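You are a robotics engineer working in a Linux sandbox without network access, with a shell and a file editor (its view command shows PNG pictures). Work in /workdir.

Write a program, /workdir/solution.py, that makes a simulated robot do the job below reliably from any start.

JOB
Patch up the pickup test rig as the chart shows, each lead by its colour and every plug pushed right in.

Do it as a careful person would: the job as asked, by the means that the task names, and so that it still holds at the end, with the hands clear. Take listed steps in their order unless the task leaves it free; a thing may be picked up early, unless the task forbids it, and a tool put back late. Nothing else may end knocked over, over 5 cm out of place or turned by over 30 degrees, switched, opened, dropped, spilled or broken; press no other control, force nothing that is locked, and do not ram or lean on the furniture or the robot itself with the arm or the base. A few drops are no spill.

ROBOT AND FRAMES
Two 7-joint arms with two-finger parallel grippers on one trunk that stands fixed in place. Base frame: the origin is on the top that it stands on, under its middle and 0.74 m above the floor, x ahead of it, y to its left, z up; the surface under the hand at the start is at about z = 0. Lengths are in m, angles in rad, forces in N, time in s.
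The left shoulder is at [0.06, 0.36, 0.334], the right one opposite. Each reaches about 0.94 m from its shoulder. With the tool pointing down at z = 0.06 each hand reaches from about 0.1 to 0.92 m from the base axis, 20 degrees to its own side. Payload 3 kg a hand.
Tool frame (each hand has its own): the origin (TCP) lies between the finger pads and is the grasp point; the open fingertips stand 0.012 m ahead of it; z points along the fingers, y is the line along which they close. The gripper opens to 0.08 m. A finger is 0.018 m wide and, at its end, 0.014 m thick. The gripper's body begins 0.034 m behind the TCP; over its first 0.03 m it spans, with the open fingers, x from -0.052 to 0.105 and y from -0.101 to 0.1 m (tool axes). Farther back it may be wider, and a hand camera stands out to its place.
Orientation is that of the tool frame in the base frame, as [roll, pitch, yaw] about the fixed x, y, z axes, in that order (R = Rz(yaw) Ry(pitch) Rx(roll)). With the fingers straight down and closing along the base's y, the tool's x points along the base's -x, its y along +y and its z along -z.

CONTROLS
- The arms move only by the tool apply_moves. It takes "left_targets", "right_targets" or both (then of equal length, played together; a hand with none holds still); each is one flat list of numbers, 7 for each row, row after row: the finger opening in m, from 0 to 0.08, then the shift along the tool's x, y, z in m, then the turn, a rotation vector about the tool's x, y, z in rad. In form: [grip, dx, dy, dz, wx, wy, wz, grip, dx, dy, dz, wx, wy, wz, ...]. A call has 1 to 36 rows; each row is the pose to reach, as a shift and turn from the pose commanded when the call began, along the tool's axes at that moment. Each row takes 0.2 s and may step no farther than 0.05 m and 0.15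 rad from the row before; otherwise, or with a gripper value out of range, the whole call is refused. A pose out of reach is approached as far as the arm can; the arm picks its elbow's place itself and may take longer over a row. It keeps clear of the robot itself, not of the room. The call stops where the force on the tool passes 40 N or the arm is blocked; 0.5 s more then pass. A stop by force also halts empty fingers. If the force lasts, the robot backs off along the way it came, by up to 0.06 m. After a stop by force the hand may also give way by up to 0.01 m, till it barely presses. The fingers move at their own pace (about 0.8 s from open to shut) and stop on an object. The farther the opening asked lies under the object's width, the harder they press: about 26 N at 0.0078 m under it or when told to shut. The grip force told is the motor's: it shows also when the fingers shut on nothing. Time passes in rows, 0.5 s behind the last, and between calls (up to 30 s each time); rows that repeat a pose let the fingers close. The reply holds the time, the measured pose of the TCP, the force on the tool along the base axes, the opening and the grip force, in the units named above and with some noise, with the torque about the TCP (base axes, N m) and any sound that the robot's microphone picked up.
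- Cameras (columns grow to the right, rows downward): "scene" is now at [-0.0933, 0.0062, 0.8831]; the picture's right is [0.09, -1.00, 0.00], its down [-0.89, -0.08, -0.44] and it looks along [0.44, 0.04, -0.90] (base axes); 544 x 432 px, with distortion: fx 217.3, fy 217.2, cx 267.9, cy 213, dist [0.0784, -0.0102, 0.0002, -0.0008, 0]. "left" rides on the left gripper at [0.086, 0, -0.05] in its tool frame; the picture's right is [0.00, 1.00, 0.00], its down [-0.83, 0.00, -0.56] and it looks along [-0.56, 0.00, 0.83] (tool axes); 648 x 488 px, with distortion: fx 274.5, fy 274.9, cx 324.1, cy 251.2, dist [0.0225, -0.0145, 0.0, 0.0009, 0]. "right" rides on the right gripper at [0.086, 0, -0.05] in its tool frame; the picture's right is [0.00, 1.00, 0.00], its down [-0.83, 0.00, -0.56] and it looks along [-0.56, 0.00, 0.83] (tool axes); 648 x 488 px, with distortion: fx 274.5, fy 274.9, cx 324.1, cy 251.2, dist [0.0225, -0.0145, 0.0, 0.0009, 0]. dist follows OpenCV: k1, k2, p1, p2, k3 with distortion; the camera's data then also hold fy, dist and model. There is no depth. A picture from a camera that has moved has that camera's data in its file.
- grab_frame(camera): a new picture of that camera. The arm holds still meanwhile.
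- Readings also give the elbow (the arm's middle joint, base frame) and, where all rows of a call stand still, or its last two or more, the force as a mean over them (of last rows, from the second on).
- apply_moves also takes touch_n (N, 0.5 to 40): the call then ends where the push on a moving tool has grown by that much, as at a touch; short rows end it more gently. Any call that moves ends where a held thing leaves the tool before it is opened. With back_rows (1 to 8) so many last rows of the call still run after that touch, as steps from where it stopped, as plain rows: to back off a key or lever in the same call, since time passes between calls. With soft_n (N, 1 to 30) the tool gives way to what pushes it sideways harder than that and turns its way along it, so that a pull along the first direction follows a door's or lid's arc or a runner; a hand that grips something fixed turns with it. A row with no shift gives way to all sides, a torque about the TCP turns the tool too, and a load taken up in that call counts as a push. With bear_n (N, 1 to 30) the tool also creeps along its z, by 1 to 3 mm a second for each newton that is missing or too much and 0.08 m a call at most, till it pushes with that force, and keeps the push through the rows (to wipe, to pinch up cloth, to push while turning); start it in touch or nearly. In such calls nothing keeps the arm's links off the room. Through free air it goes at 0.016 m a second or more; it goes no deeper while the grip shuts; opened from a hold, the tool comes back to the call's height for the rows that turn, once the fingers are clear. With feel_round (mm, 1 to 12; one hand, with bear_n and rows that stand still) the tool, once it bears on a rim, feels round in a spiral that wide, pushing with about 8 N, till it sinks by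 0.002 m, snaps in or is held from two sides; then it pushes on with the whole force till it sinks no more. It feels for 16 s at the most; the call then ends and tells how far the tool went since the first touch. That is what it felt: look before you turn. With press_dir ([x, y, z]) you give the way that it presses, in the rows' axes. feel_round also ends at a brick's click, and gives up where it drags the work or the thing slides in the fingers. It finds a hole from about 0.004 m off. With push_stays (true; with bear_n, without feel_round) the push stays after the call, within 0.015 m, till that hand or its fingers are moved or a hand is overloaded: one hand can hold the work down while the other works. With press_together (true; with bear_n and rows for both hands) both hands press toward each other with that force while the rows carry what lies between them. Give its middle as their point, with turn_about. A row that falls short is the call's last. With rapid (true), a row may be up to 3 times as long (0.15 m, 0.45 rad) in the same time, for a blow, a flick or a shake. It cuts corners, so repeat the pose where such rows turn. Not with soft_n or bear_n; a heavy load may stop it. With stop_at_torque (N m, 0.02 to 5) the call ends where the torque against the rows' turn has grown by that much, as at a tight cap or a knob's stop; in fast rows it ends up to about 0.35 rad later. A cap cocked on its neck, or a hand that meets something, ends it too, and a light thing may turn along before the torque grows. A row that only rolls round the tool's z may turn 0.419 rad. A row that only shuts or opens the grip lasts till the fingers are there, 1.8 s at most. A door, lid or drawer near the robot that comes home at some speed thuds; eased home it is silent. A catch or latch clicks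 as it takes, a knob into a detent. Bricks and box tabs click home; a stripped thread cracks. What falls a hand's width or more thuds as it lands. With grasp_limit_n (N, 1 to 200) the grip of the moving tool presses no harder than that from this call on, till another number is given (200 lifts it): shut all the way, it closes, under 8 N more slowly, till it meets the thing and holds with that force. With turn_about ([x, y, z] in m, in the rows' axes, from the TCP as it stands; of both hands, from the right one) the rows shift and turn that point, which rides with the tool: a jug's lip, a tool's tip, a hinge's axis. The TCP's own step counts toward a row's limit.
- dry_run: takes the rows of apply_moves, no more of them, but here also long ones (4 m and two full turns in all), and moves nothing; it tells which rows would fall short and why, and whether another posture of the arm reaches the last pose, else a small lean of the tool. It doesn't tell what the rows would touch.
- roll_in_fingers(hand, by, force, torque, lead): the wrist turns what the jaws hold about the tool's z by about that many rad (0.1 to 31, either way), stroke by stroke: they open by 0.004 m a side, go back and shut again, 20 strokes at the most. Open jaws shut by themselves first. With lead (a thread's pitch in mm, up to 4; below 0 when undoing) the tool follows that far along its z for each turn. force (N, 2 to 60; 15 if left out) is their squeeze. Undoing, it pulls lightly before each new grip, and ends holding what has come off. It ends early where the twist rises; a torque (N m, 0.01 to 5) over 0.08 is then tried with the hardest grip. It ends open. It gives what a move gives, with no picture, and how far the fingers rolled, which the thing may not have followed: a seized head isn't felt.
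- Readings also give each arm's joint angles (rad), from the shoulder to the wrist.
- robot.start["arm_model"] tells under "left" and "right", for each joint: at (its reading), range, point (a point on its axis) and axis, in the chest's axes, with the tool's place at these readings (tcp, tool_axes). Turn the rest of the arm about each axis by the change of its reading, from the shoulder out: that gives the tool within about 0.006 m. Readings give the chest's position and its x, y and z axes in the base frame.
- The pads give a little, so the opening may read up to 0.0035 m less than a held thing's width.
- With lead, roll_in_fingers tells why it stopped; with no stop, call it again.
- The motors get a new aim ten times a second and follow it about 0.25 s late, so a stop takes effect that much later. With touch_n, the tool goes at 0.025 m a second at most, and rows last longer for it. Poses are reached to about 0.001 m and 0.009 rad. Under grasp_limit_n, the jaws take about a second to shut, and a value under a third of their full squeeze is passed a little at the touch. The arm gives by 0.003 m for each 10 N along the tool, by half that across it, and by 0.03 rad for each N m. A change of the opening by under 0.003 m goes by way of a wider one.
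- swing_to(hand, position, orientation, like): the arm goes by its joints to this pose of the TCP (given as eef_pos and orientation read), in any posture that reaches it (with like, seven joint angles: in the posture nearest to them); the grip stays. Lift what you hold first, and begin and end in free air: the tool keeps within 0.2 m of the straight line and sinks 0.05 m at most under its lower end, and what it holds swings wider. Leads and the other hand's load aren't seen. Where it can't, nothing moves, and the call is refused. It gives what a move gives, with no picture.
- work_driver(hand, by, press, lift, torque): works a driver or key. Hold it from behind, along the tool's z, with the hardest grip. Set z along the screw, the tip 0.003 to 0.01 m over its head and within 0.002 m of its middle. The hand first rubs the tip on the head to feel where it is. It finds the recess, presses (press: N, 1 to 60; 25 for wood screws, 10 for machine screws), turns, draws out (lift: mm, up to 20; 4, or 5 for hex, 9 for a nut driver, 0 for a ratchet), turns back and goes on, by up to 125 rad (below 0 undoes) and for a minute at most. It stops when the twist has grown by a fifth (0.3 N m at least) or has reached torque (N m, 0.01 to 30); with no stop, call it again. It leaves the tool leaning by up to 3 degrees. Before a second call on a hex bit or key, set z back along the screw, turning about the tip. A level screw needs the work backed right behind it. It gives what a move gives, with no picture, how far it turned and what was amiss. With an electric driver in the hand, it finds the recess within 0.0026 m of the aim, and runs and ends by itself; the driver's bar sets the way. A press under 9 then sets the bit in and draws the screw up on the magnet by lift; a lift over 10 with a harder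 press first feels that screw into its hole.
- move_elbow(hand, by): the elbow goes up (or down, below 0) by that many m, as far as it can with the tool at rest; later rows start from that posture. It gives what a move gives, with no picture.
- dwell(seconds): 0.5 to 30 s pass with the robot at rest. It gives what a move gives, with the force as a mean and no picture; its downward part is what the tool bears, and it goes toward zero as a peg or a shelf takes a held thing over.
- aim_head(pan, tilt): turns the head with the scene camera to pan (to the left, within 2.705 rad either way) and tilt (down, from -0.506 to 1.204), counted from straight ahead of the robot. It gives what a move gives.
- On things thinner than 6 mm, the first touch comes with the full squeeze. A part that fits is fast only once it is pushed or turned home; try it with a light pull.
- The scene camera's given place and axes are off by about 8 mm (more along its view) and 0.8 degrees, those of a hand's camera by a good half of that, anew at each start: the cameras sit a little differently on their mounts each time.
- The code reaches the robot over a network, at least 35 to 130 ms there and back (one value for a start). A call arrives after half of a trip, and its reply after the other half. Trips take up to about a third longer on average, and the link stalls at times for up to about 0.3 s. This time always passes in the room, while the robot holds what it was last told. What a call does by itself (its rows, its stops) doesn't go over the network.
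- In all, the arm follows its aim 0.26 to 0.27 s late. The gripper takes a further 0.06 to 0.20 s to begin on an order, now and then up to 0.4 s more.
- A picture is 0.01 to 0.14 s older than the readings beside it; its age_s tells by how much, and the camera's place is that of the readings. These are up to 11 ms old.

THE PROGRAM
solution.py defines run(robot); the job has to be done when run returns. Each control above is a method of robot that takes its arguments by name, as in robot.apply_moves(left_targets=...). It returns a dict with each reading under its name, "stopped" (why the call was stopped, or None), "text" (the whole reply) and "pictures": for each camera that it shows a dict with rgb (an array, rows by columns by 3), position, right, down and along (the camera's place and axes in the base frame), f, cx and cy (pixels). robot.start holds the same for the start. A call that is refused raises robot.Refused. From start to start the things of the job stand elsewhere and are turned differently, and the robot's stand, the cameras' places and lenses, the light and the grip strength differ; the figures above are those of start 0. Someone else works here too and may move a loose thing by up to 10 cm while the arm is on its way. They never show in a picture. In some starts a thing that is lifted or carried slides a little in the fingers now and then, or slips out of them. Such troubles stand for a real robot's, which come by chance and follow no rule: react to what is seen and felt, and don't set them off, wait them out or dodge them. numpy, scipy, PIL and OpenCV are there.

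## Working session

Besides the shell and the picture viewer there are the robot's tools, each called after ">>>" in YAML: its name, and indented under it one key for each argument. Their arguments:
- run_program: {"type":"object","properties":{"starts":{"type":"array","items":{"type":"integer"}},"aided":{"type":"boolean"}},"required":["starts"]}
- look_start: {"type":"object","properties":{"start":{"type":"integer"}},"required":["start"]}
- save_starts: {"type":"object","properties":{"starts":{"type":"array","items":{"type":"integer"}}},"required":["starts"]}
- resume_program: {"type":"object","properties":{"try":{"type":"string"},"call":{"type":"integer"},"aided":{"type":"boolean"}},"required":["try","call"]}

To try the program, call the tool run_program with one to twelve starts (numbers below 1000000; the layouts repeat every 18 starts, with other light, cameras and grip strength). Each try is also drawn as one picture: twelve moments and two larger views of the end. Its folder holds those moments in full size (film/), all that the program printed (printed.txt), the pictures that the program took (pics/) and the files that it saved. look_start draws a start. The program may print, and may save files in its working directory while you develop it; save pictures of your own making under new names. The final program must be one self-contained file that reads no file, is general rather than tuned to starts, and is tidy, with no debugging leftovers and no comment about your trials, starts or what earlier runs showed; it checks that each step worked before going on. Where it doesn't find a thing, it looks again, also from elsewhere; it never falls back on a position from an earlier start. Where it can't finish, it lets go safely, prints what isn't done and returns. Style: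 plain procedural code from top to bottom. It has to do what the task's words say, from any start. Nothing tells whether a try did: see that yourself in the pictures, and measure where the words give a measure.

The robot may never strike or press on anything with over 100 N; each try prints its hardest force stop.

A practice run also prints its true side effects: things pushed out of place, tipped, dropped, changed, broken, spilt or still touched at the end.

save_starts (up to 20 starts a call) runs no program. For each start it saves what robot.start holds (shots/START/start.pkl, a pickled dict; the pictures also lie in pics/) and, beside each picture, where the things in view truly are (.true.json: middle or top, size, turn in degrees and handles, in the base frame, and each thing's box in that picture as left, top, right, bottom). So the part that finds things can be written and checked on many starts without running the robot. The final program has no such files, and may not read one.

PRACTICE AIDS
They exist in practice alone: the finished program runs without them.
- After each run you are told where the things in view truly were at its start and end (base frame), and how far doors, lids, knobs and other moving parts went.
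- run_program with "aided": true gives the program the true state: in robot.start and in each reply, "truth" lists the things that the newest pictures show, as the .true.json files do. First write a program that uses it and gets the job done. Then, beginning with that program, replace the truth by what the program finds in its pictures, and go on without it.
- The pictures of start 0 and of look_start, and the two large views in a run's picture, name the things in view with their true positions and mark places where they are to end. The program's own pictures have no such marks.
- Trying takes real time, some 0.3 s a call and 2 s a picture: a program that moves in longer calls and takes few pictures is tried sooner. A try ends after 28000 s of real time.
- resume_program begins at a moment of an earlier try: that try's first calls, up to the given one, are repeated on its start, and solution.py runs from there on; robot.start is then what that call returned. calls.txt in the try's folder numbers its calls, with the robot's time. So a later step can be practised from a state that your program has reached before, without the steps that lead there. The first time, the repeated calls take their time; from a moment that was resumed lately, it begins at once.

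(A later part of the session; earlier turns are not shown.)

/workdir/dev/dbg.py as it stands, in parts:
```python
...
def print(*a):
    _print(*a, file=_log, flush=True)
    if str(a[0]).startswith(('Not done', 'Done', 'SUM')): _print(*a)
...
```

>>> run_program:
  starts: [7217,90000,90006,90007,90015,90003,90016,90010,90017,90011,90014,90005]

```text
start 7217: the program ran to its end; ended at 468 s after 269 calls; force stops 0; side effects: none; picture: runs/022_start7217/film.png
truly, at the start (base frame, m): red patch lead middle [0.287, -0.075, 0.003]; red jack plug middle [0.406, -0.041, 0.007], turned 95.0 degrees; red jack plug middle [0.41, -0.087, 0.007], turned 95.0 degrees; blue patch lead middle [0.234, 0.171, 0.003]; blue jack plug middle [0.346, 0.222, 0.007], turned 104.0 degrees; blue jack plug middle [0.357, 0.177, 0.007], turned 104.0 degrees; green patch lead middle [0.273, -0.212, 0.003]; green jack plug middle [0.37, -0.136, 0.007], turned 117.0 degrees; green jack plug middle [0.391, -0.178, 0.007], turned 117.0 degrees; orange patch lead middle [0.286, 0.098, 0.003]; orange jack plug middle [0.407, 0.125, 0.007], turned 92.0 degrees; orange jack plug middle [0.408, 0.079, 0.007], turned 92.0 degrees; patch chart middle [0.686, 0.02, 0.133], turned -90.0 degrees; red scrap tray middle [0.33, -0.415, 0.014], turned -90.0 degrees; pickup leaflet middle [0.579, -0.61, 0.133], turned -90.0 degrees
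truly, at the end (base frame, m): red patch lead middle [0.37, 0.198, 0.024]; red jack plug middle [0.466, 0.106, 0.03], turned 90.0 degrees; red jack plug middle [0.466, 0.29, 0.03], turned 90.0 degrees; blue patch lead middle [0.351, 0.13, 0.016]; blue jack plug middle [0.466, 0.2, 0.03], turned 90.0 degrees; blue jack plug middle [0.466, 0.062, 0.03], turned 90.0 degrees; green patch lead middle [0.347, -0.013, 0.015]; green jack plug middle [0.466, 0.018, 0.03], turned 90.0 degrees; green jack plug middle [0.466, -0.051, 0.03], turned 90.0 degrees; orange patch lead middle [0.347, -0.132, 0.015]; orange jack plug middle [0.466, -0.097, 0.03], turned 90.0 degrees; orange jack plug middle [0.466, -0.174, 0.03], turned 90.0 degrees; pickup leaflet middle [0.579, -0.61, 0.133], turned -90.0 degrees; red scrap tray middle [0.33, -0.415, 0.014], turned -90.0 degrees; new copper coil middle [0.3, -0.785, 0.006], turned -82.0 degrees; pickup baseplate middle [0.38, -0.81, 0.009], turned -94.0 degrees
Done: every plug is right in.

start 90000: the program ran to its end; ended at 461 s after 261 calls; force stops 0; side effects: none; picture: runs/022_start90000/film.png
truly, at the start (base frame, m): red patch lead middle [0.292, -0.101, 0.003]; red jack plug middle [0.406, -0.055, 0.007], turned 101.0 degrees; red jack plug middle [0.415, -0.1, 0.007], turned 101.0 degrees; blue patch lead middle [0.267, 0.181, 0.003]; blue jack plug middle [0.382, 0.226, 0.007], turned 101.0 degrees; blue jack plug middle [0.39, 0.181, 0.007], turned 101.0 degrees; green patch lead middle [0.18, -0.106, 0.004]; green jack plug middle [0.304, -0.095, 0.007], turned 82.0 degrees; green jack plug middle [0.296, -0.148, 0.007], turned 83.0 degrees; orange patch lead middle [0.258, 0.108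, 0.003]; orange jack plug middle [0.382, 0.12, 0.007], turned 85.0 degrees; orange jack plug middle [0.377, 0.074, 0.007], turned 85.0 degrees; patch chart middle [0.686, 0.02, 0.133], turned -90.0 degrees; red scrap tray middle [0.33, -0.415, 0.014], turned -90.0 degrees
truly, at the end (base frame, m): red patch lead middle [0.367, 0.199, 0.024]; red jack plug middle [0.466, 0.106, 0.03], turned 90.0 degrees; red jack plug middle [0.466, 0.29, 0.03], turned 90.0 degrees; blue patch lead middle [0.351, 0.129, 0.016]; blue jack plug middle [0.466, 0.2, 0.03], turned 90.0 degrees; blue jack plug middle [0.466, 0.062, 0.03], turned 90.0 degrees; green patch lead middle [0.347, -0.014, 0.016]; green jack plug middle [0.466, 0.018, 0.03], turned 90.0 degrees; green jack plug middle [0.467, -0.051, 0.03], turned 90.0 degrees; orange patch lead middle [0.347, -0.132, 0.015]; orange jack plug middle [0.466, -0.097, 0.03], turned 90.0 degrees; orange jack plug middle [0.467, -0.174, 0.03], turned 90.0 degrees; pickup leaflet middle [0.579, -0.61, 0.133], turned -90.0 degrees; red scrap tray middle [0.33, -0.415, 0.014], turned -90.0 degrees; new copper coil middle [0.3, -0.785, 0.006], turned -82.0 degrees; pickup baseplate middle [0.38, -0.81, 0.009], turned -94.0 degrees
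Done: every plug is right in.

start 90006: the program ran to its end; ended at 469 s after 268 calls; force stops 0; side effects: none; picture: runs/022_start90006/film.png
truly, at the start (base frame, m): red patch lead middle [0.207, -0.054, 0.005]; red jack plug middle [0.332, -0.083, 0.007], turned 68.0 degrees; red jack plug middle [0.288, -0.148, 0.007], turned 52.0 degrees; blue patch lead middle [0.214, 0.15, 0.003]; blue jack plug middle [0.336, 0.172, 0.007], turned 90.0 degrees; blue jack plug middle [0.336, 0.126, 0.007], turned 90.0 degrees; green patch lead middle [0.246, -0.317, 0.003]; green jack plug middle [0.344, -0.242, 0.007], turned 117.0 degrees; green jack plug middle [0.365, -0.283, 0.007], turned 117.0 degrees; orange patch lead middle [0.247, -0.014, 0.005]; orange jack plug middle [0.368, 0.027, 0.007], turned 100.0 degrees; orange jack plug middle [0.368, -0.031, 0.007], turned 96.0 degrees; patch chart middle [0.636, -0.03, 0.133], turned -90.0 degrees
truly, at the end (base frame, m): red patch lead middle [0.317, 0.15, 0.024]; red jack plug middle [0.416, 0.056, 0.03], turned 90.0 degrees; red jack plug middle [0.416, 0.24, 0.03], turned 90.0 degrees; blue patch lead middle [0.301, 0.079, 0.016]; blue jack plug middle [0.416, 0.15, 0.03], turned 90.0 degrees; blue jack plug middle [0.416, 0.012, 0.03], turned 90.0 degrees; green patch lead middle [0.297, -0.071, 0.015]; green jack plug middle [0.416, -0.032, 0.03], turned 90.0 degrees; green jack plug middle [0.416, -0.101, 0.03], turned 90.0 degrees; orange patch lead middle [0.303, -0.189, 0.018]; orange jack plug middle [0.416, -0.224, 0.03], turned 90.0 degrees; orange jack plug middle [0.416, -0.147, 0.03], turned 90.0 degrees; pickup leaflet middle [0.529, -0.66, 0.133], turned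 -90.0 degrees; red scrap tray middle [0.28, -0.465, 0.014], turned -90.0 degrees; cream pickup cover middle [0.395, -0.87, 0.009], turned -87.0 degrees; new copper coil middle [0.25, -0.835, 0.006], turned -82.0 degrees
Done: every plug is right in.

start 90007: the program ran to its end; ended at 467 s after 268 calls; force stops 0; side effects: none; picture: runs/022_start90007/film.png
truly, at the start (base frame, m): red patch lead middle [0.238, -0.035, 0.007]; red jack plug middle [0.359, -0.048, 0.007], turned -92.0 degrees; red jack plug middle [0.342, -0.083, 0.008], turned -122.0 degrees; blue patch lead middle [0.238, 0.255, 0.003]; blue jack plug middle [0.351, 0.205, 0.007], turned 55.0 degrees; blue jack plug middle [0.325, 0.167, 0.007], turned 56.0 degrees; green patch lead middle [0.217, -0.109, 0.003]; green jack plug middle [0.34, -0.123, 0.007], turned 73.0 degrees; green jack plug middle [0.326, -0.167, 0.007], turned 73.0 degrees; orange patch lead middle [0.236, 0.034, 0.003]; orange jack plug middle [0.344, 0.079, 0.007], turned 97.0 degrees; orange jack plug middle [0.364, 0.044, 0.007], turned 104.0 degrees; patch chart middle [0.686, 0.02, 0.133], turned -90.0 degrees; red scrap tray middle [0.33, -0.415, 0.014], turned -90.0 degrees
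truly, at the end (base frame, m): red patch lead middle [0.357, 0.196, 0.02]; red jack plug middle [0.466, 0.106, 0.03], turned -90.0 degrees; red jack plug middle [0.466, 0.29, 0.03], turned -90.0 degrees; blue patch lead middle [0.351, 0.129, 0.015]; blue jack plug middle [0.466, 0.2, 0.03], turned 90.0 degrees; blue jack plug middle [0.466, 0.062, 0.03], turned 90.0 degrees; green patch lead middle [0.354, -0.01, 0.017]; green jack plug middle [0.466, -0.051, 0.03], turned 90.0 degrees; green jack plug middle [0.466, 0.018, 0.03], turned 91.0 degrees; orange patch lead middle [0.347, -0.132, 0.014]; orange jack plug middle [0.466, -0.097, 0.03], turned 90.0 degrees; orange jack plug middle [0.466, -0.174, 0.03], turned 90.0 degrees; pickup leaflet middle [0.579, -0.61, 0.133], turned -90.0 degrees; red scrap tray middle [0.33, -0.415, 0.014], turned -90.0 degrees; new copper coil middle [0.3, -0.785, 0.006], turned -82.0 degrees; pickup baseplate middle [0.38, -0.81, 0.009], turned -94.0 degrees
Done: every plug is right in.

start 90015: the program ran to its end; ended at 482 s after 269 calls; force stops 0; side effects: none; picture: runs/022_start90015/film.png
truly, at the start (base frame, m): red patch lead middle [0.252, -0.032, 0.006]; red jack plug middle [0.373, -0.05, 0.007], turned 74.0 degrees; red jack plug middle [0.363, -0.084, 0.007], turned 75.0 degrees; blue patch lead middle [0.269, 0.196, 0.003]; blue jack plug middle [0.389, 0.224, 0.007], turned 92.0 degrees; blue jack plug middle [0.391, 0.178, 0.007], turned 92.0 degrees; green patch lead middle [0.282, -0.222, 0.003]; green jack plug middle [0.399, -0.182, 0.007], turned 98.0 degrees; green jack plug middle [0.406, -0.228, 0.007], turned 98.0 degrees; orange patch lead middle [0.277,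 0.012, 0.003]; orange jack plug middle [0.374, 0.087, 0.007], turned 111.0 degrees; orange jack plug middle [0.398, 0.044, 0.007], turned 119.0 degrees; patch chart middle [0.686, 0.02, 0.133], turned -90.0 degrees; red scrap tray middle [0.33, -0.415, 0.014], turned -90.0 degrees
truly, at the end (base frame, m): red patch lead middle [0.367, 0.199, 0.024]; red jack plug middle [0.466, 0.106, 0.03], turned 90.0 degrees; red jack plug middle [0.466, 0.29, 0.03], turned 91.0 degrees; blue patch lead middle [0.351, 0.129, 0.016]; blue jack plug middle [0.466, 0.2, 0.03], turned 90.0 degrees; blue jack plug middle [0.466, 0.062, 0.03], turned 90.0 degrees; green patch lead middle [0.347, -0.021, 0.015]; green jack plug middle [0.466, 0.018, 0.03], turned 90.0 degrees; green jack plug middle [0.466, -0.051, 0.03], turned 90.0 degrees; orange patch lead middle [0.353, -0.139, 0.017]; orange jack plug middle [0.466, -0.174, 0.03], turned 90.0 degrees; orange jack plug middle [0.466, -0.097, 0.03], turned 90.0 degrees; pickup leaflet middle [0.579, -0.61, 0.133], turned -90.0 degrees; red scrap tray middle [0.33, -0.415, 0.014], turned -90.0 degrees; new copper coil middle [0.3, -0.785, 0.006], turned -82.0 degrees; pickup baseplate middle [0.38, -0.81, 0.009], turned -94.0 degrees
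Done: every plug is right in.

start 90003: the program ran to its end; ended at 474 s after 276 calls; force stops 1, the hardest at 40 N; side effects: none; picture: runs/022_start90003/film.png
truly, at the start (base frame, m): red patch lead middle [0.265, -0.026, 0.003]; red jack plug middle [0.383, 0.011, 0.007], turned 97.0 degrees; red jack plug middle [0.389, -0.035, 0.007], turned 97.0 degrees; blue patch lead middle [0.264, 0.176, 0.003]; blue jack plug middle [0.378, 0.225, 0.007], turned 102.0 degrees; blue jack plug middle [0.388, 0.18, 0.007], turned 102.0 degrees; green patch lead middle [0.287, -0.209, 0.003]; green jack plug middle [0.388, -0.138, 0.007], turned 114.0 degrees; green jack plug middle [0.407, -0.18, 0.007], turned 114.0 degrees; orange patch lead middle [0.254, 0.038, 0.003]; orange jack plug middle [0.362, 0.1, 0.007], turned 109.0 degrees; orange jack plug middle [0.377, 0.056, 0.007], turned 109.0 degrees; patch chart middle [0.686, 0.02, 0.133], turned -90.0 degrees; red scrap tray middle [0.33, -0.415, 0.014], turned -90.0 degrees; pickup leaflet middle [0.579, -0.61, 0.133], turned -90.0 degrees
truly, at the end (base frame, m): red patch lead middle [0.369, 0.198, 0.024]; red jack plug middle [0.466, 0.106, 0.03], turned 90.0 degrees; red jack plug middle [0.466, 0.29, 0.03], turned 90.0 degrees; blue patch lead middle [0.351, 0.13, 0.016]; blue jack plug middle [0.466, 0.2, 0.03], turned 90.0 degrees; blue jack plug middle [0.466, 0.062, 0.03], turned 90.0 degrees; green patch lead middle [0.354, -0.016, 0.017]; green jack plug middle [0.466, -0.051, 0.03], turned 90.0 degrees; green jack plug middle [0.466, 0.018, 0.03], turned 90.0 degrees; orange patch lead middle [0.347, -0.132, 0.015]; orange jack plug middle [0.466, -0.097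, 0.03], turned 90.0 degrees; orange jack plug middle [0.466, -0.174, 0.03], turned 90.0 degrees; pickup leaflet middle [0.579, -0.61, 0.133], turned -90.0 degrees; red scrap tray middle [0.33, -0.415, 0.014], turned -90.0 degrees; new copper coil middle [0.3, -0.785, 0.006], turned -82.0 degrees; pickup baseplate middle [0.38, -0.81, 0.009], turned -94.0 degrees
Done: every plug is right in.

start 90016: the program ran to its end; ended at 461 s after 271 calls; force stops 0; side effects: none; picture: runs/022_start90016/film.png
truly, at the start (base frame, m): red patch lead middle [0.238, -0.085, 0.005]; red jack plug middle [0.358, -0.109, 0.006], turned 70.0 degrees; red jack plug middle [0.346, -0.143, 0.007], turned 71.0 degrees; blue patch lead middle [0.266, 0.123, 0.003]; blue jack plug middle [0.39, 0.118, 0.007], turned 77.0 degrees; blue jack plug middle [0.379, 0.073, 0.007], turned 77.0 degrees; green patch lead middle [0.196, -0.196, 0.003]; green jack plug middle [0.318, -0.213, 0.007], turned 71.0 degrees; green jack plug middle [0.303, -0.257, 0.007], turned 71.0 degrees; orange patch lead middle [0.255, -0.038, 0.003]; orange jack plug middle [0.367, 0.016, 0.007], turned 104.0 degrees; orange jack plug middle [0.378, -0.025, 0.007], turned 105.0 degrees; patch chart middle [0.686, -0.08, 0.133], turned -90.0 degrees; red scrap tray middle [0.33, -0.515, 0.014], turned -90.0 degrees; pickup leaflet middle [0.579, -0.71, 0.133], turned -90.0 degrees
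truly, at the end (base frame, m): red patch lead middle [0.367, 0.099, 0.024]; red jack plug middle [0.466, 0.006, 0.03], turned 90.0 degrees; red jack plug middle [0.466, 0.19, 0.03], turned 91.0 degrees; blue patch lead middle [0.351, 0.03, 0.016]; blue jack plug middle [0.466, 0.1, 0.03], turned 90.0 degrees; blue jack plug middle [0.466, -0.038, 0.03], turned 90.0 degrees; green patch lead middle [0.347, -0.114, 0.015]; green jack plug middle [0.466, -0.082, 0.03], turned 90.0 degrees; green jack plug middle [0.466, -0.151, 0.03], turned 90.0 degrees; orange patch lead middle [0.347, -0.233, 0.015]; orange jack plug middle [0.467, -0.197, 0.03], turned 90.0 degrees; orange jack plug middle [0.467, -0.274, 0.03], turned 91.0 degrees; pickup leaflet middle [0.579, -0.71, 0.133], turned -90.0 degrees; red scrap tray middle [0.33, -0.515, 0.014], turned -90.0 degrees; new copper coil middle [0.3, -0.885, 0.006], turned -82.0 degrees
Done: every plug is right in.

start 90010: the program ran to its end; ended at 465 s after 270 calls; force stops 0; side effects: none; picture: runs/022_start90010/film.png
truly, at the start (base frame, m): red patch lead middle [0.29, 0.286, 0.003]; red jack plug middle [0.407, 0.327, 0.007], turned 99.0 degrees; red jack plug middle [0.414, 0.282, 0.007], turned 99.0 degrees; blue patch lead middle [0.277, 0.553, 0.003]; blue jack plug middle [0.399, 0.573, 0.007], turned 89.0 degrees; blue jack plug middle [0.398, 0.527, 0.007], turned 89.0 degrees; green patch lead middle [0.279, 0.206, 0.003]; green jack plug middle [0.402, 0.193, 0.007], turned 73.0 degrees; green jack plug middle [0.389, 0.149, 0.007], turned 73.0 degrees; orange patch lead middle [0.284, 0.408, 0.003]; orange jack plug middle [0.39, 0.472, 0.007], turned 110.0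 degrees; orange jack plug middle [0.406, 0.429, 0.007], turned 110.0 degrees; patch chart middle [0.686, 0.37, 0.133], turned -90.0 degrees; red scrap tray middle [0.33, -0.065, 0.014], turned -90.0 degrees; pickup leaflet middle [0.579, -0.26, 0.133], turned -90.0 degrees
truly, at the end (base frame, m): red patch lead middle [0.367, 0.549, 0.025]; red jack plug middle [0.466, 0.456, 0.03], turned 90.0 degrees; red jack plug middle [0.466, 0.64, 0.03], turned 90.0 degrees; blue patch lead middle [0.35, 0.479, 0.016]; blue jack plug middle [0.466, 0.55, 0.03], turned 90.0 degrees; blue jack plug middle [0.466, 0.412, 0.03], turned 90.0 degrees; green patch lead middle [0.347, 0.337, 0.016]; green jack plug middle [0.466, 0.368, 0.03], turned 90.0 degrees; green jack plug middle [0.466, 0.299, 0.03], turned 90.0 degrees; orange patch lead middle [0.347, 0.218, 0.015]; orange jack plug middle [0.466, 0.253, 0.03], turned 90.0 degrees; orange jack plug middle [0.466, 0.176, 0.03], turned 90.0 degrees; cream pickup cover middle [0.445, -0.47, 0.009], turned -87.0 degrees; pickup baseplate middle [0.38, -0.46, 0.009], turned -94.0 degrees; new copper coil middle [0.3, -0.435, 0.006], turned -82.0 degrees
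Done: every plug is right in.

start 90017: the program ran to its end; ended at 458 s after 262 calls; force stops 0; side effects: none; picture: runs/022_start90017/film.png
truly, at the start (base frame, m): red patch lead middle [0.287, -0.075, 0.003]; red jack plug middle [0.406, -0.041, 0.007], turned 95.0 degrees; red jack plug middle [0.41, -0.087, 0.007], turned 95.0 degrees; blue patch lead middle [0.234, 0.171, 0.003]; blue jack plug middle [0.346, 0.222, 0.007], turned 104.0 degrees; blue jack plug middle [0.357, 0.177, 0.007], turned 104.0 degrees; green patch lead middle [0.273, -0.212, 0.003]; green jack plug middle [0.37, -0.136, 0.007], turned 117.0 degrees; green jack plug middle [0.391, -0.178, 0.007], turned 117.0 degrees; orange patch lead middle [0.286, 0.098, 0.003]; orange jack plug middle [0.407, 0.125, 0.007], turned 92.0 degrees; orange jack plug middle [0.408, 0.079, 0.007], turned 92.0 degrees; patch chart middle [0.686, 0.02, 0.133], turned -90.0 degrees; red scrap tray middle [0.33, -0.415, 0.014], turned -90.0 degrees
truly, at the end (base frame, m): red patch lead middle [0.37, 0.198, 0.023]; red jack plug middle [0.466, 0.106, 0.03], turned 90.0 degrees; red jack plug middle [0.466, 0.29, 0.03], turned 90.0 degrees; blue patch lead middle [0.351, 0.129, 0.016]; blue jack plug middle [0.466, 0.2, 0.03], turned 90.0 degrees; blue jack plug middle [0.466, 0.062, 0.03], turned 90.0 degrees; green patch lead middle [0.347, -0.014, 0.015]; green jack plug middle [0.466, 0.018, 0.03], turned 90.0 degrees; green jack plug middle [0.466, -0.051, 0.03], turned 90.0 degrees; orange patch lead middle [0.347, -0.133, 0.015]; orange jack plug middle [0.466, -0.097, 0.03], turned 90.0 degrees; orange jack plug middle [0.466, -0.174, 0.03], turned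 90.0 degrees; pickup leaflet middle [0.579, -0.61, 0.133], turned -90.0 degrees; red scrap tray middle [0.33, -0.415, 0.014], turned -90.0 degrees; new copper coil middle [0.3, -0.785, 0.006], turned -82.0 degrees; pickup baseplate middle [0.38, -0.81, 0.009], turned -94.0 degrees
Done: every plug is right in.

start 90011: the program ran to its end; ended at 481 s after 279 calls; force stops 0; side effects: none; picture: runs/022_start90011/film.png
truly, at the start (base frame, m): red patch lead middle [0.26, -0.045, 0.003]; red jack plug middle [0.383, -0.031, 0.007], turned 86.0 degrees; red jack plug middle [0.379, -0.077, 0.007], turned 86.0 degrees; blue patch lead middle [0.267, 0.22, 0.003]; blue jack plug middle [0.39, 0.223, 0.007], turned 81.0 degrees; blue jack plug middle [0.383, 0.177, 0.007], turned 81.0 degrees; green patch lead middle [0.262, -0.194, 0.003]; green jack plug middle [0.377, -0.151, 0.007], turned 100.0 degrees; green jack plug middle [0.385, -0.196, 0.007], turned 100.0 degrees; orange patch lead middle [0.259, 0.05, 0.003]; orange jack plug middle [0.381, 0.068, 0.007], turned 87.0 degrees; orange jack plug middle [0.379, 0.022, 0.007], turned 87.0 degrees; patch chart middle [0.686, 0.02, 0.133], turned -90.0 degrees; red scrap tray middle [0.33, -0.415, 0.014], turned -90.0 degrees; pickup leaflet middle [0.579, -0.61, 0.133], turned -90.0 degrees
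truly, at the end (base frame, m): red patch lead middle [0.369, 0.198, 0.024]; red jack plug middle [0.466, 0.106, 0.03], turned 90.0 degrees; red jack plug middle [0.466, 0.29, 0.03], turned 91.0 degrees; blue patch lead middle [0.351, 0.129, 0.016]; blue jack plug middle [0.466, 0.2, 0.03], turned 90.0 degrees; blue jack plug middle [0.466, 0.062, 0.03], turned 90.0 degrees; green patch lead middle [0.354, -0.011, 0.017]; green jack plug middle [0.466, -0.051, 0.03], turned 90.0 degrees; green jack plug middle [0.466, 0.018, 0.03], turned 90.0 degrees; orange patch lead middle [0.347, -0.132, 0.015]; orange jack plug middle [0.466, -0.097, 0.03], turned 90.0 degrees; orange jack plug middle [0.466, -0.174, 0.03], turned 90.0 degrees; pickup leaflet middle [0.579, -0.61, 0.133], turned -90.0 degrees; red scrap tray middle [0.33, -0.415, 0.014], turned -90.0 degrees; new copper coil middle [0.3, -0.785, 0.006], turned -82.0 degrees; pickup baseplate middle [0.38, -0.81, 0.009], turned -94.0 degrees
Done: every plug is right in.

start 90014: the program ran to its end; ended at 485 s after 290 calls; force stops 0; side effects: none; picture: runs/022_start90014/film.png
truly, at the start (base frame, m): red patch lead middle [0.261, 0.002, 0.003]; red jack plug middle [0.384, -0.009, 0.007], turned 74.0 degrees; red jack plug middle [0.371, -0.053, 0.007], turned 74.0 degrees; blue patch lead middle [0.288, 0.2, 0.003]; blue jack plug middle [0.409, 0.223, 0.007], turned 90.0 degrees; blue jack plug middle [0.409, 0.177, 0.007], turned 90.0 degrees; green patch lead middle [0.248, -0.096, 0.003]; green jack plug middle [0.37, -0.119, 0.007], turned 69.0 degrees; green jack plug middle [0.353, -0.161, 0.007], turned 69.0 degrees; orange patch lead middle [0.284, 0.094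, 0.003]; orange jack plug middle [0.404, 0.124, 0.007], turned 93.0 degrees; orange jack plug middle [0.407, 0.078, 0.007], turned 93.0 degrees; patch chart middle [0.686, 0.02, 0.133], turned -90.0 degrees; red scrap tray middle [0.33, -0.415, 0.014], turned -90.0 degrees
truly, at the end (base frame, m): red patch lead middle [0.369, 0.198, 0.024]; red jack plug middle [0.466, 0.106, 0.03], turned 90.0 degrees; red jack plug middle [0.466, 0.29, 0.03], turned 91.0 degrees; blue patch lead middle [0.351, 0.129, 0.016]; blue jack plug middle [0.466, 0.2, 0.03], turned 90.0 degrees; blue jack plug middle [0.466, 0.062, 0.03], turned 90.0 degrees; green patch lead middle [0.347, -0.012, 0.016]; green jack plug middle [0.466, 0.018, 0.03], turned 90.0 degrees; green jack plug middle [0.466, -0.051, 0.03], turned 90.0 degrees; orange patch lead middle [0.347, -0.132, 0.014]; orange jack plug middle [0.466, -0.097, 0.03], turned 90.0 degrees; orange jack plug middle [0.466, -0.174, 0.03], turned 91.0 degrees; pickup leaflet middle [0.579, -0.61, 0.133], turned -90.0 degrees; red scrap tray middle [0.33, -0.415, 0.014], turned -90.0 degrees; new copper coil middle [0.3, -0.785, 0.006], turned -82.0 degrees; pickup baseplate middle [0.38, -0.81, 0.009], turned -94.0 degrees
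Done: every plug is right in.

start 90005: the program ran to its end; ended at 468 s after 273 calls; force stops 0; side effects: none; picture: runs/022_start90005/film.png
truly, at the start (base frame, m): red patch lead middle [0.279, -0.038, 0.003]; red jack plug middle [0.401, -0.018, 0.007], turned 88.0 degrees; red jack plug middle [0.4, -0.064, 0.007], turned 89.0 degrees; blue patch lead middle [0.227, 0.184, 0.003]; blue jack plug middle [0.343, 0.225, 0.007], turned 99.0 degrees; blue jack plug middle [0.35, 0.179, 0.007], turned 99.0 degrees; green patch lead middle [0.251, -0.132, 0.003]; green jack plug middle [0.373, -0.116, 0.007], turned 87.0 degrees; green jack plug middle [0.371, -0.162, 0.007], turned 87.0 degrees; orange patch lead middle [0.265, 0.084, 0.003]; orange jack plug middle [0.388, 0.068, 0.007], turned 72.0 degrees; orange jack plug middle [0.374, 0.025, 0.007], turned 72.0 degrees; patch chart middle [0.686, 0.02, 0.133], turned -90.0 degrees; red scrap tray middle [0.33, -0.415, 0.014], turned -90.0 degrees
truly, at the end (base frame, m): red patch lead middle [0.368, 0.199, 0.024]; red jack plug middle [0.466, 0.106, 0.03], turned 90.0 degrees; red jack plug middle [0.466, 0.29, 0.03], turned 90.0 degrees; blue patch lead middle [0.351, 0.13, 0.016]; blue jack plug middle [0.466, 0.2, 0.03], turned 90.0 degrees; blue jack plug middle [0.466, 0.062, 0.03], turned 90.0 degrees; green patch lead middle [0.354, -0.012, 0.017]; green jack plug middle [0.466, -0.051, 0.03], turned 90.0 degrees; green jack plug middle [0.466, 0.018, 0.03], turned 90.0 degrees; orange patch lead middle [0.347, -0.133, 0.015]; orange jack plug middle [0.467, -0.097, 0.03], turned 90.0 degrees; orange jack plug middle [0.466, -0.174, 0.03], turned 90.0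 degrees; pickup leaflet middle [0.579, -0.61, 0.133], turned -90.0 degrees; red scrap tray middle [0.33, -0.415, 0.014], turned -90.0 degrees; new copper coil middle [0.3, -0.785, 0.006], turned -82.0 degrees; pickup baseplate middle [0.38, -0.81, 0.009], turned -94.0 degrees
Done: every plug is right in.
```

```bash
cd /workdir && cat runs/022_start90003/printed.txt; grep -v "apply_moves$\|grab_frame$\|dry_run$\|swing_to$" runs/022_start90003/calls.txt | head; for r in runs/022_*; do echo -n "${r#runs/022_start}:$(grep -c grab_frame $r/calls.txt) "; done; echo; python - <<'E'
import re
L=[l.split() for l in open('/workdir/runs/022_start90003/calls.txt') if l[0].isdigit()]
s=''.join({'apply_moves':'m','grab_frame':'P','dry_run':'d','swing_to':'S'}[l[3]] for l in L)
for m in re.finditer(r'(?:[^P]*P){5}',s[28:]): print(m.start()+29,m.group(),L[m.start()+28][1])
E
```

```text
Done: every plug is right in.
7217:55 90000:55 90003:56 90005:55 90006:55 90007:55 90010:55 90011:56 90014:57 90015:55 90016:55 90017:54 
29 mPmPmPdmPmmmmmmmmmmmmmP 34.3
52 mmmmmmmmmmSmPmPmPdmPmmmmmmmmP 91.9
81 mmmmmmmmPmPmPdmPmmmmmmmmP 140.4
106 mmmmmmmPmmmmmmmmPmPmPdmP 186.0
130 mmmmmmmmmmmmmPmmmmmmmmmSmPmPmPdmP 220.2
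163 mmmmmmmmPmmmmmmmmmmPmPmPdmP 291.6
190 mmmmmmmmPmmmmmmmmmPmPmPdmP 331.9
216 mmmmmmmmPmmmmmmmmmSmPmPmPdmP 375.4
244 mmmmmmmmPmmmmmmmmmmmPmPmPmP 419.5
```

View /workdir/runs/022_start90003/film.png

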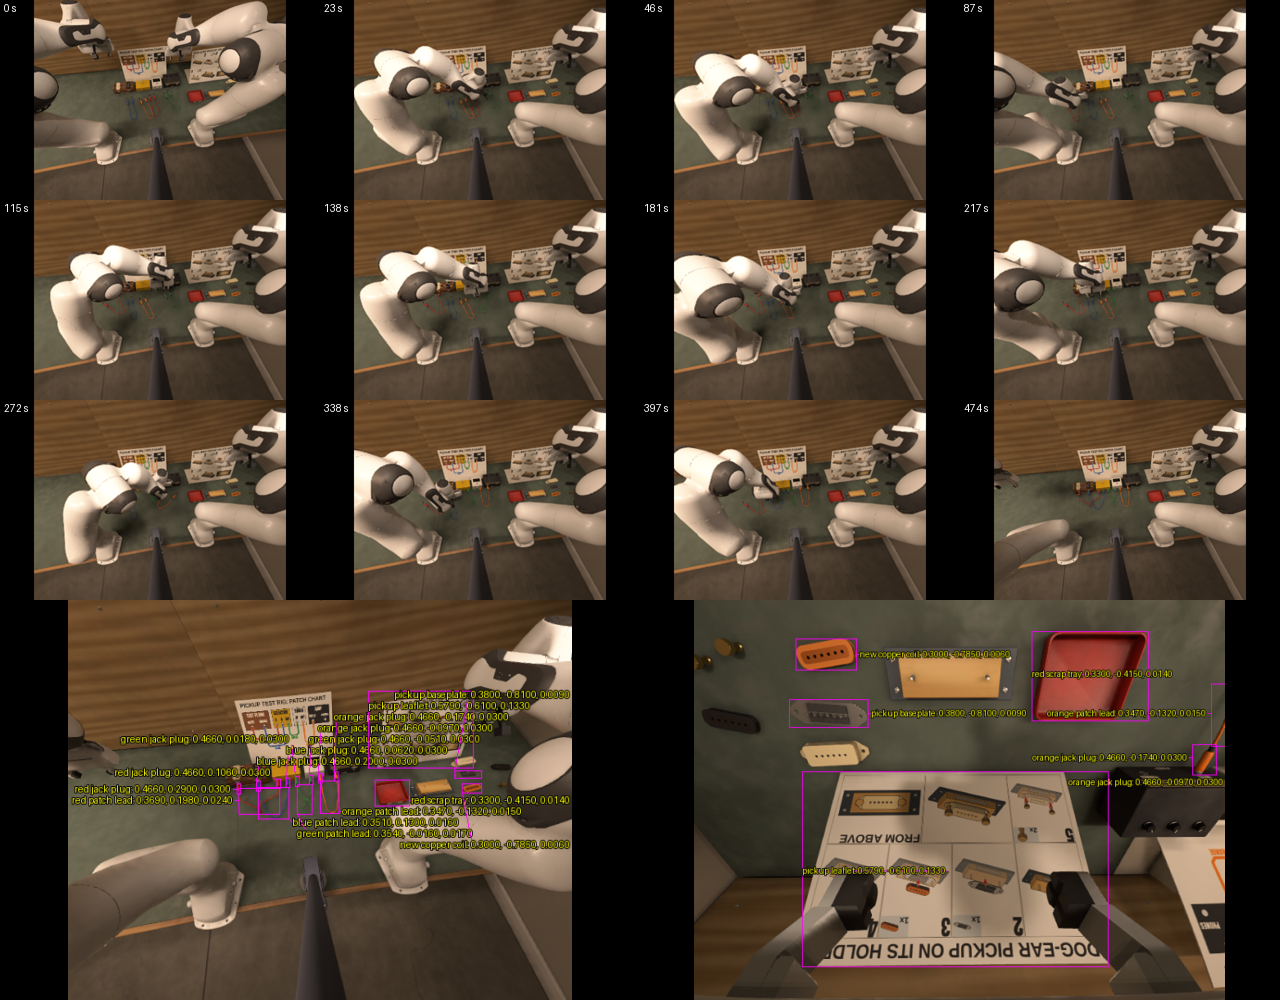

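```bash
cd /workdir && python - <<'E'
import re,glob
for r in sorted(glob.glob('runs/022_*')):
    L=[l.split() for l in open(r+'/calls.txt') if l[0].isdigit()]
    s=''.join({'apply_moves':'m','grab_frame':'P','dry_run':'d','swing_to':'S'}[l[3]] for l in L)
    body=s[28:]; picks=[m for m in re.finditer(r'd+mP',body)]
    print(r[14:],'picks',len(picks),'pictures between',[body[a.end():b.start()].count('P') for a,b in zip(picks,picks[1:])],body[picks[-1].end():].count('P'))
    if r.endswith('90003'):
        keep=[]
        for m in picks:
            i=28+m.end(); j=i
            while j<len(s) and s[j]!='d' and j<i+34: j+=1
            keep.append(f'{i+1}: '+' '.join('P' if s[k]=='P' else f'{float(L[k][1])-float(L[k-1][1]):.1f}' for k in range(i,j)))
print('\n'.join(keep))
E
```

```text
7217 picks 8 pictures between [4, 4, 4, 4, 4, 4, 4] 7
90000 picks 8 pictures between [4, 4, 4, 4, 4, 4, 4] 7
90003 picks 8 pictures between [4, 4, 5, 4, 4, 4, 4] 7
90005 picks 8 pictures between [4, 4, 4, 4, 4, 4, 4] 7
90006 picks 8 pictures between [4, 4, 4, 4, 4, 4, 4] 7
90007 picks 8 pictures between [4, 4, 4, 4, 4, 4, 4] 7
90010 picks 8 pictures between [4, 4, 4, 4, 4, 4, 4] 7
90011 picks 8 pictures between [4, 4, 4, 4, 4, 4, 4] 8
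90014 picks 8 pictures between [4, 4, 5, 4, 4, 4, 5] 7
90015 picks 8 pictures between [4, 4, 4, 4, 4, 4, 4] 7
90016 picks 8 pictures between [4, 4, 4, 4, 4, 4, 4] 7
90017 picks 8 pictures between [4, 4, 4, 4, 4, 4, 4] 6
38: 1.4 1.8 1.2 1.2 2.1 1.8 13.6 4.2 2.6 1.4 2.4 7.0 1.8 P 2.9 1.0 1.0 0.9 3.0 2.3 1.3 0.7 1.2 2.4 2.1 1.1 P 5.4 P 1.4 P
72: 1.4 1.8 1.2 1.1 2.2 1.8 4.5 1.7 P 2.8 1.0 3.0 2.3 1.3 1.0 1.0 2.0 P 4.8 P 1.6 P
97: 1.4 1.8 1.2 1.2 2.2 1.8 7.6 1.8 P 2.9 1.0 1.0 0.9 2.1 0.9 2.0 P 2.7 1.0 3.0 2.2 1.3 0.8 0.9 2.0 P 4.0 P 1.4 P
130: 1.3 1.7 1.2 1.2 2.2 1.7 13.7 3.0 2.0 1.3 2.4 7.0 1.6 P 2.7 1.0 1.0 3.0 2.1 1.9 0.8 1.0 2.2 1.3 1.2 P 5.4 P 1.4 P
163: 1.2 1.8 1.1 1.2 2.2 1.7 2.1 1.5 P 2.7 1.0 1.2 0.9 3.0 2.3 1.4 0.9 1.0 2.4 P 5.0 P 1.4 P
190: 1.4 2.0 0.8 1.2 2.2 1.7 5.2 1.8 P 2.7 1.2 1.1 3.0 2.1 1.3 0.8 0.9 2.0 P 4.4 P 1.4 P
216: 1.3 1.8 1.2 1.2 2.2 1.8 2.1 1.8 P 2.6 0.9 1.0 3.0 2.2 1.4 1.0 1.0 2.0 1.6 1.1 P 5.1 P 1.6 P
244: 1.5 1.8 1.1 1.0 2.3 1.8 12.8 1.8 P 2.8 0.9 1.0 1.0 0.9 2.8 2.3 1.7 0.7 1.0 2.0 P 1.8 P 1.8 P 1.6 P 1.9 P 1.7 P 1.8 4.4
```

```bash
cd /workdir && cat > solution.py <<'E'
def run(robot):
    s = robot.start
    print(s.get("stopped"), s["left_eef_pos"], s["left_orientation"], s["left_contact_force"], s["left_finger_gap"], s.get("heard"))
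E
```

```text
(no output)
```

>>> resume_program:
  try: "022_start90003"
  call: 149

```text
start 90003: the program ran to its end; ended at 271 s after 0 calls; force stops 0; side effects: none; picture: runs/023_start90003/film.png
truly, at the start (base frame, m): red patch lead middle [0.265, -0.026, 0.003]; red jack plug middle [0.383, 0.011, 0.007], turned 97.0 degrees; red jack plug middle [0.389, -0.035, 0.007], turned 97.0 degrees; blue patch lead middle [0.264, 0.176, 0.003]; blue jack plug middle [0.378, 0.225, 0.007], turned 102.0 degrees; blue jack plug middle [0.388, 0.18, 0.007], turned 102.0 degrees; green patch lead middle [0.287, -0.209, 0.003]; green jack plug middle [0.388, -0.138, 0.007], turned 114.0 degrees; green jack plug middle [0.407, -0.18, 0.007], turned 114.0 degrees; orange patch lead middle [0.254, 0.038, 0.003]; orange jack plug middle [0.362, 0.1, 0.007], turned 109.0 degrees; orange jack plug middle [0.377, 0.056, 0.007], turned 109.0 degrees; patch chart middle [0.686, 0.02, 0.133], turned -90.0 degrees; red scrap tray middle [0.33, -0.415, 0.014], turned -90.0 degrees; pickup leaflet middle [0.579, -0.61, 0.133], turned -90.0 degrees
truly, at the end (base frame, m): blue patch lead middle [0.264, 0.176, 0.003]; green patch lead middle [0.354, -0.015, 0.017]; orange patch lead middle [0.321, -0.105, 0.009]; orange jack plug middle [0.368, -0.227, 0.007], turned 43.0 degrees; patch chart middle [0.686, 0.02, 0.133], turned -90.0 degrees; pickup leaflet middle [0.579, -0.61, 0.133], turned -90.0 degrees; red scrap tray middle [0.33, -0.415, 0.014], turned -90.0 degrees; new copper coil middle [0.3, -0.785, 0.006], turned -82.0 degrees; pickup baseplate middle [0.38, -0.81, 0.009], turned -94.0 degrees; cream pickup cover middle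 [0.445, -0.82, 0.009], turned -87.0 degrees
None [0.451, -0.0969, 0.0349] [3.135, 0.235, 3.138] [-0.3, 0.4, -0.5] 0.0243 None
```

```bash
cd /workdir && cp dev/main_v9.py solution.py && md5sum solution.py
```

```text
1fb8d9db09106b26c381766feb0a888e  solution.py
```

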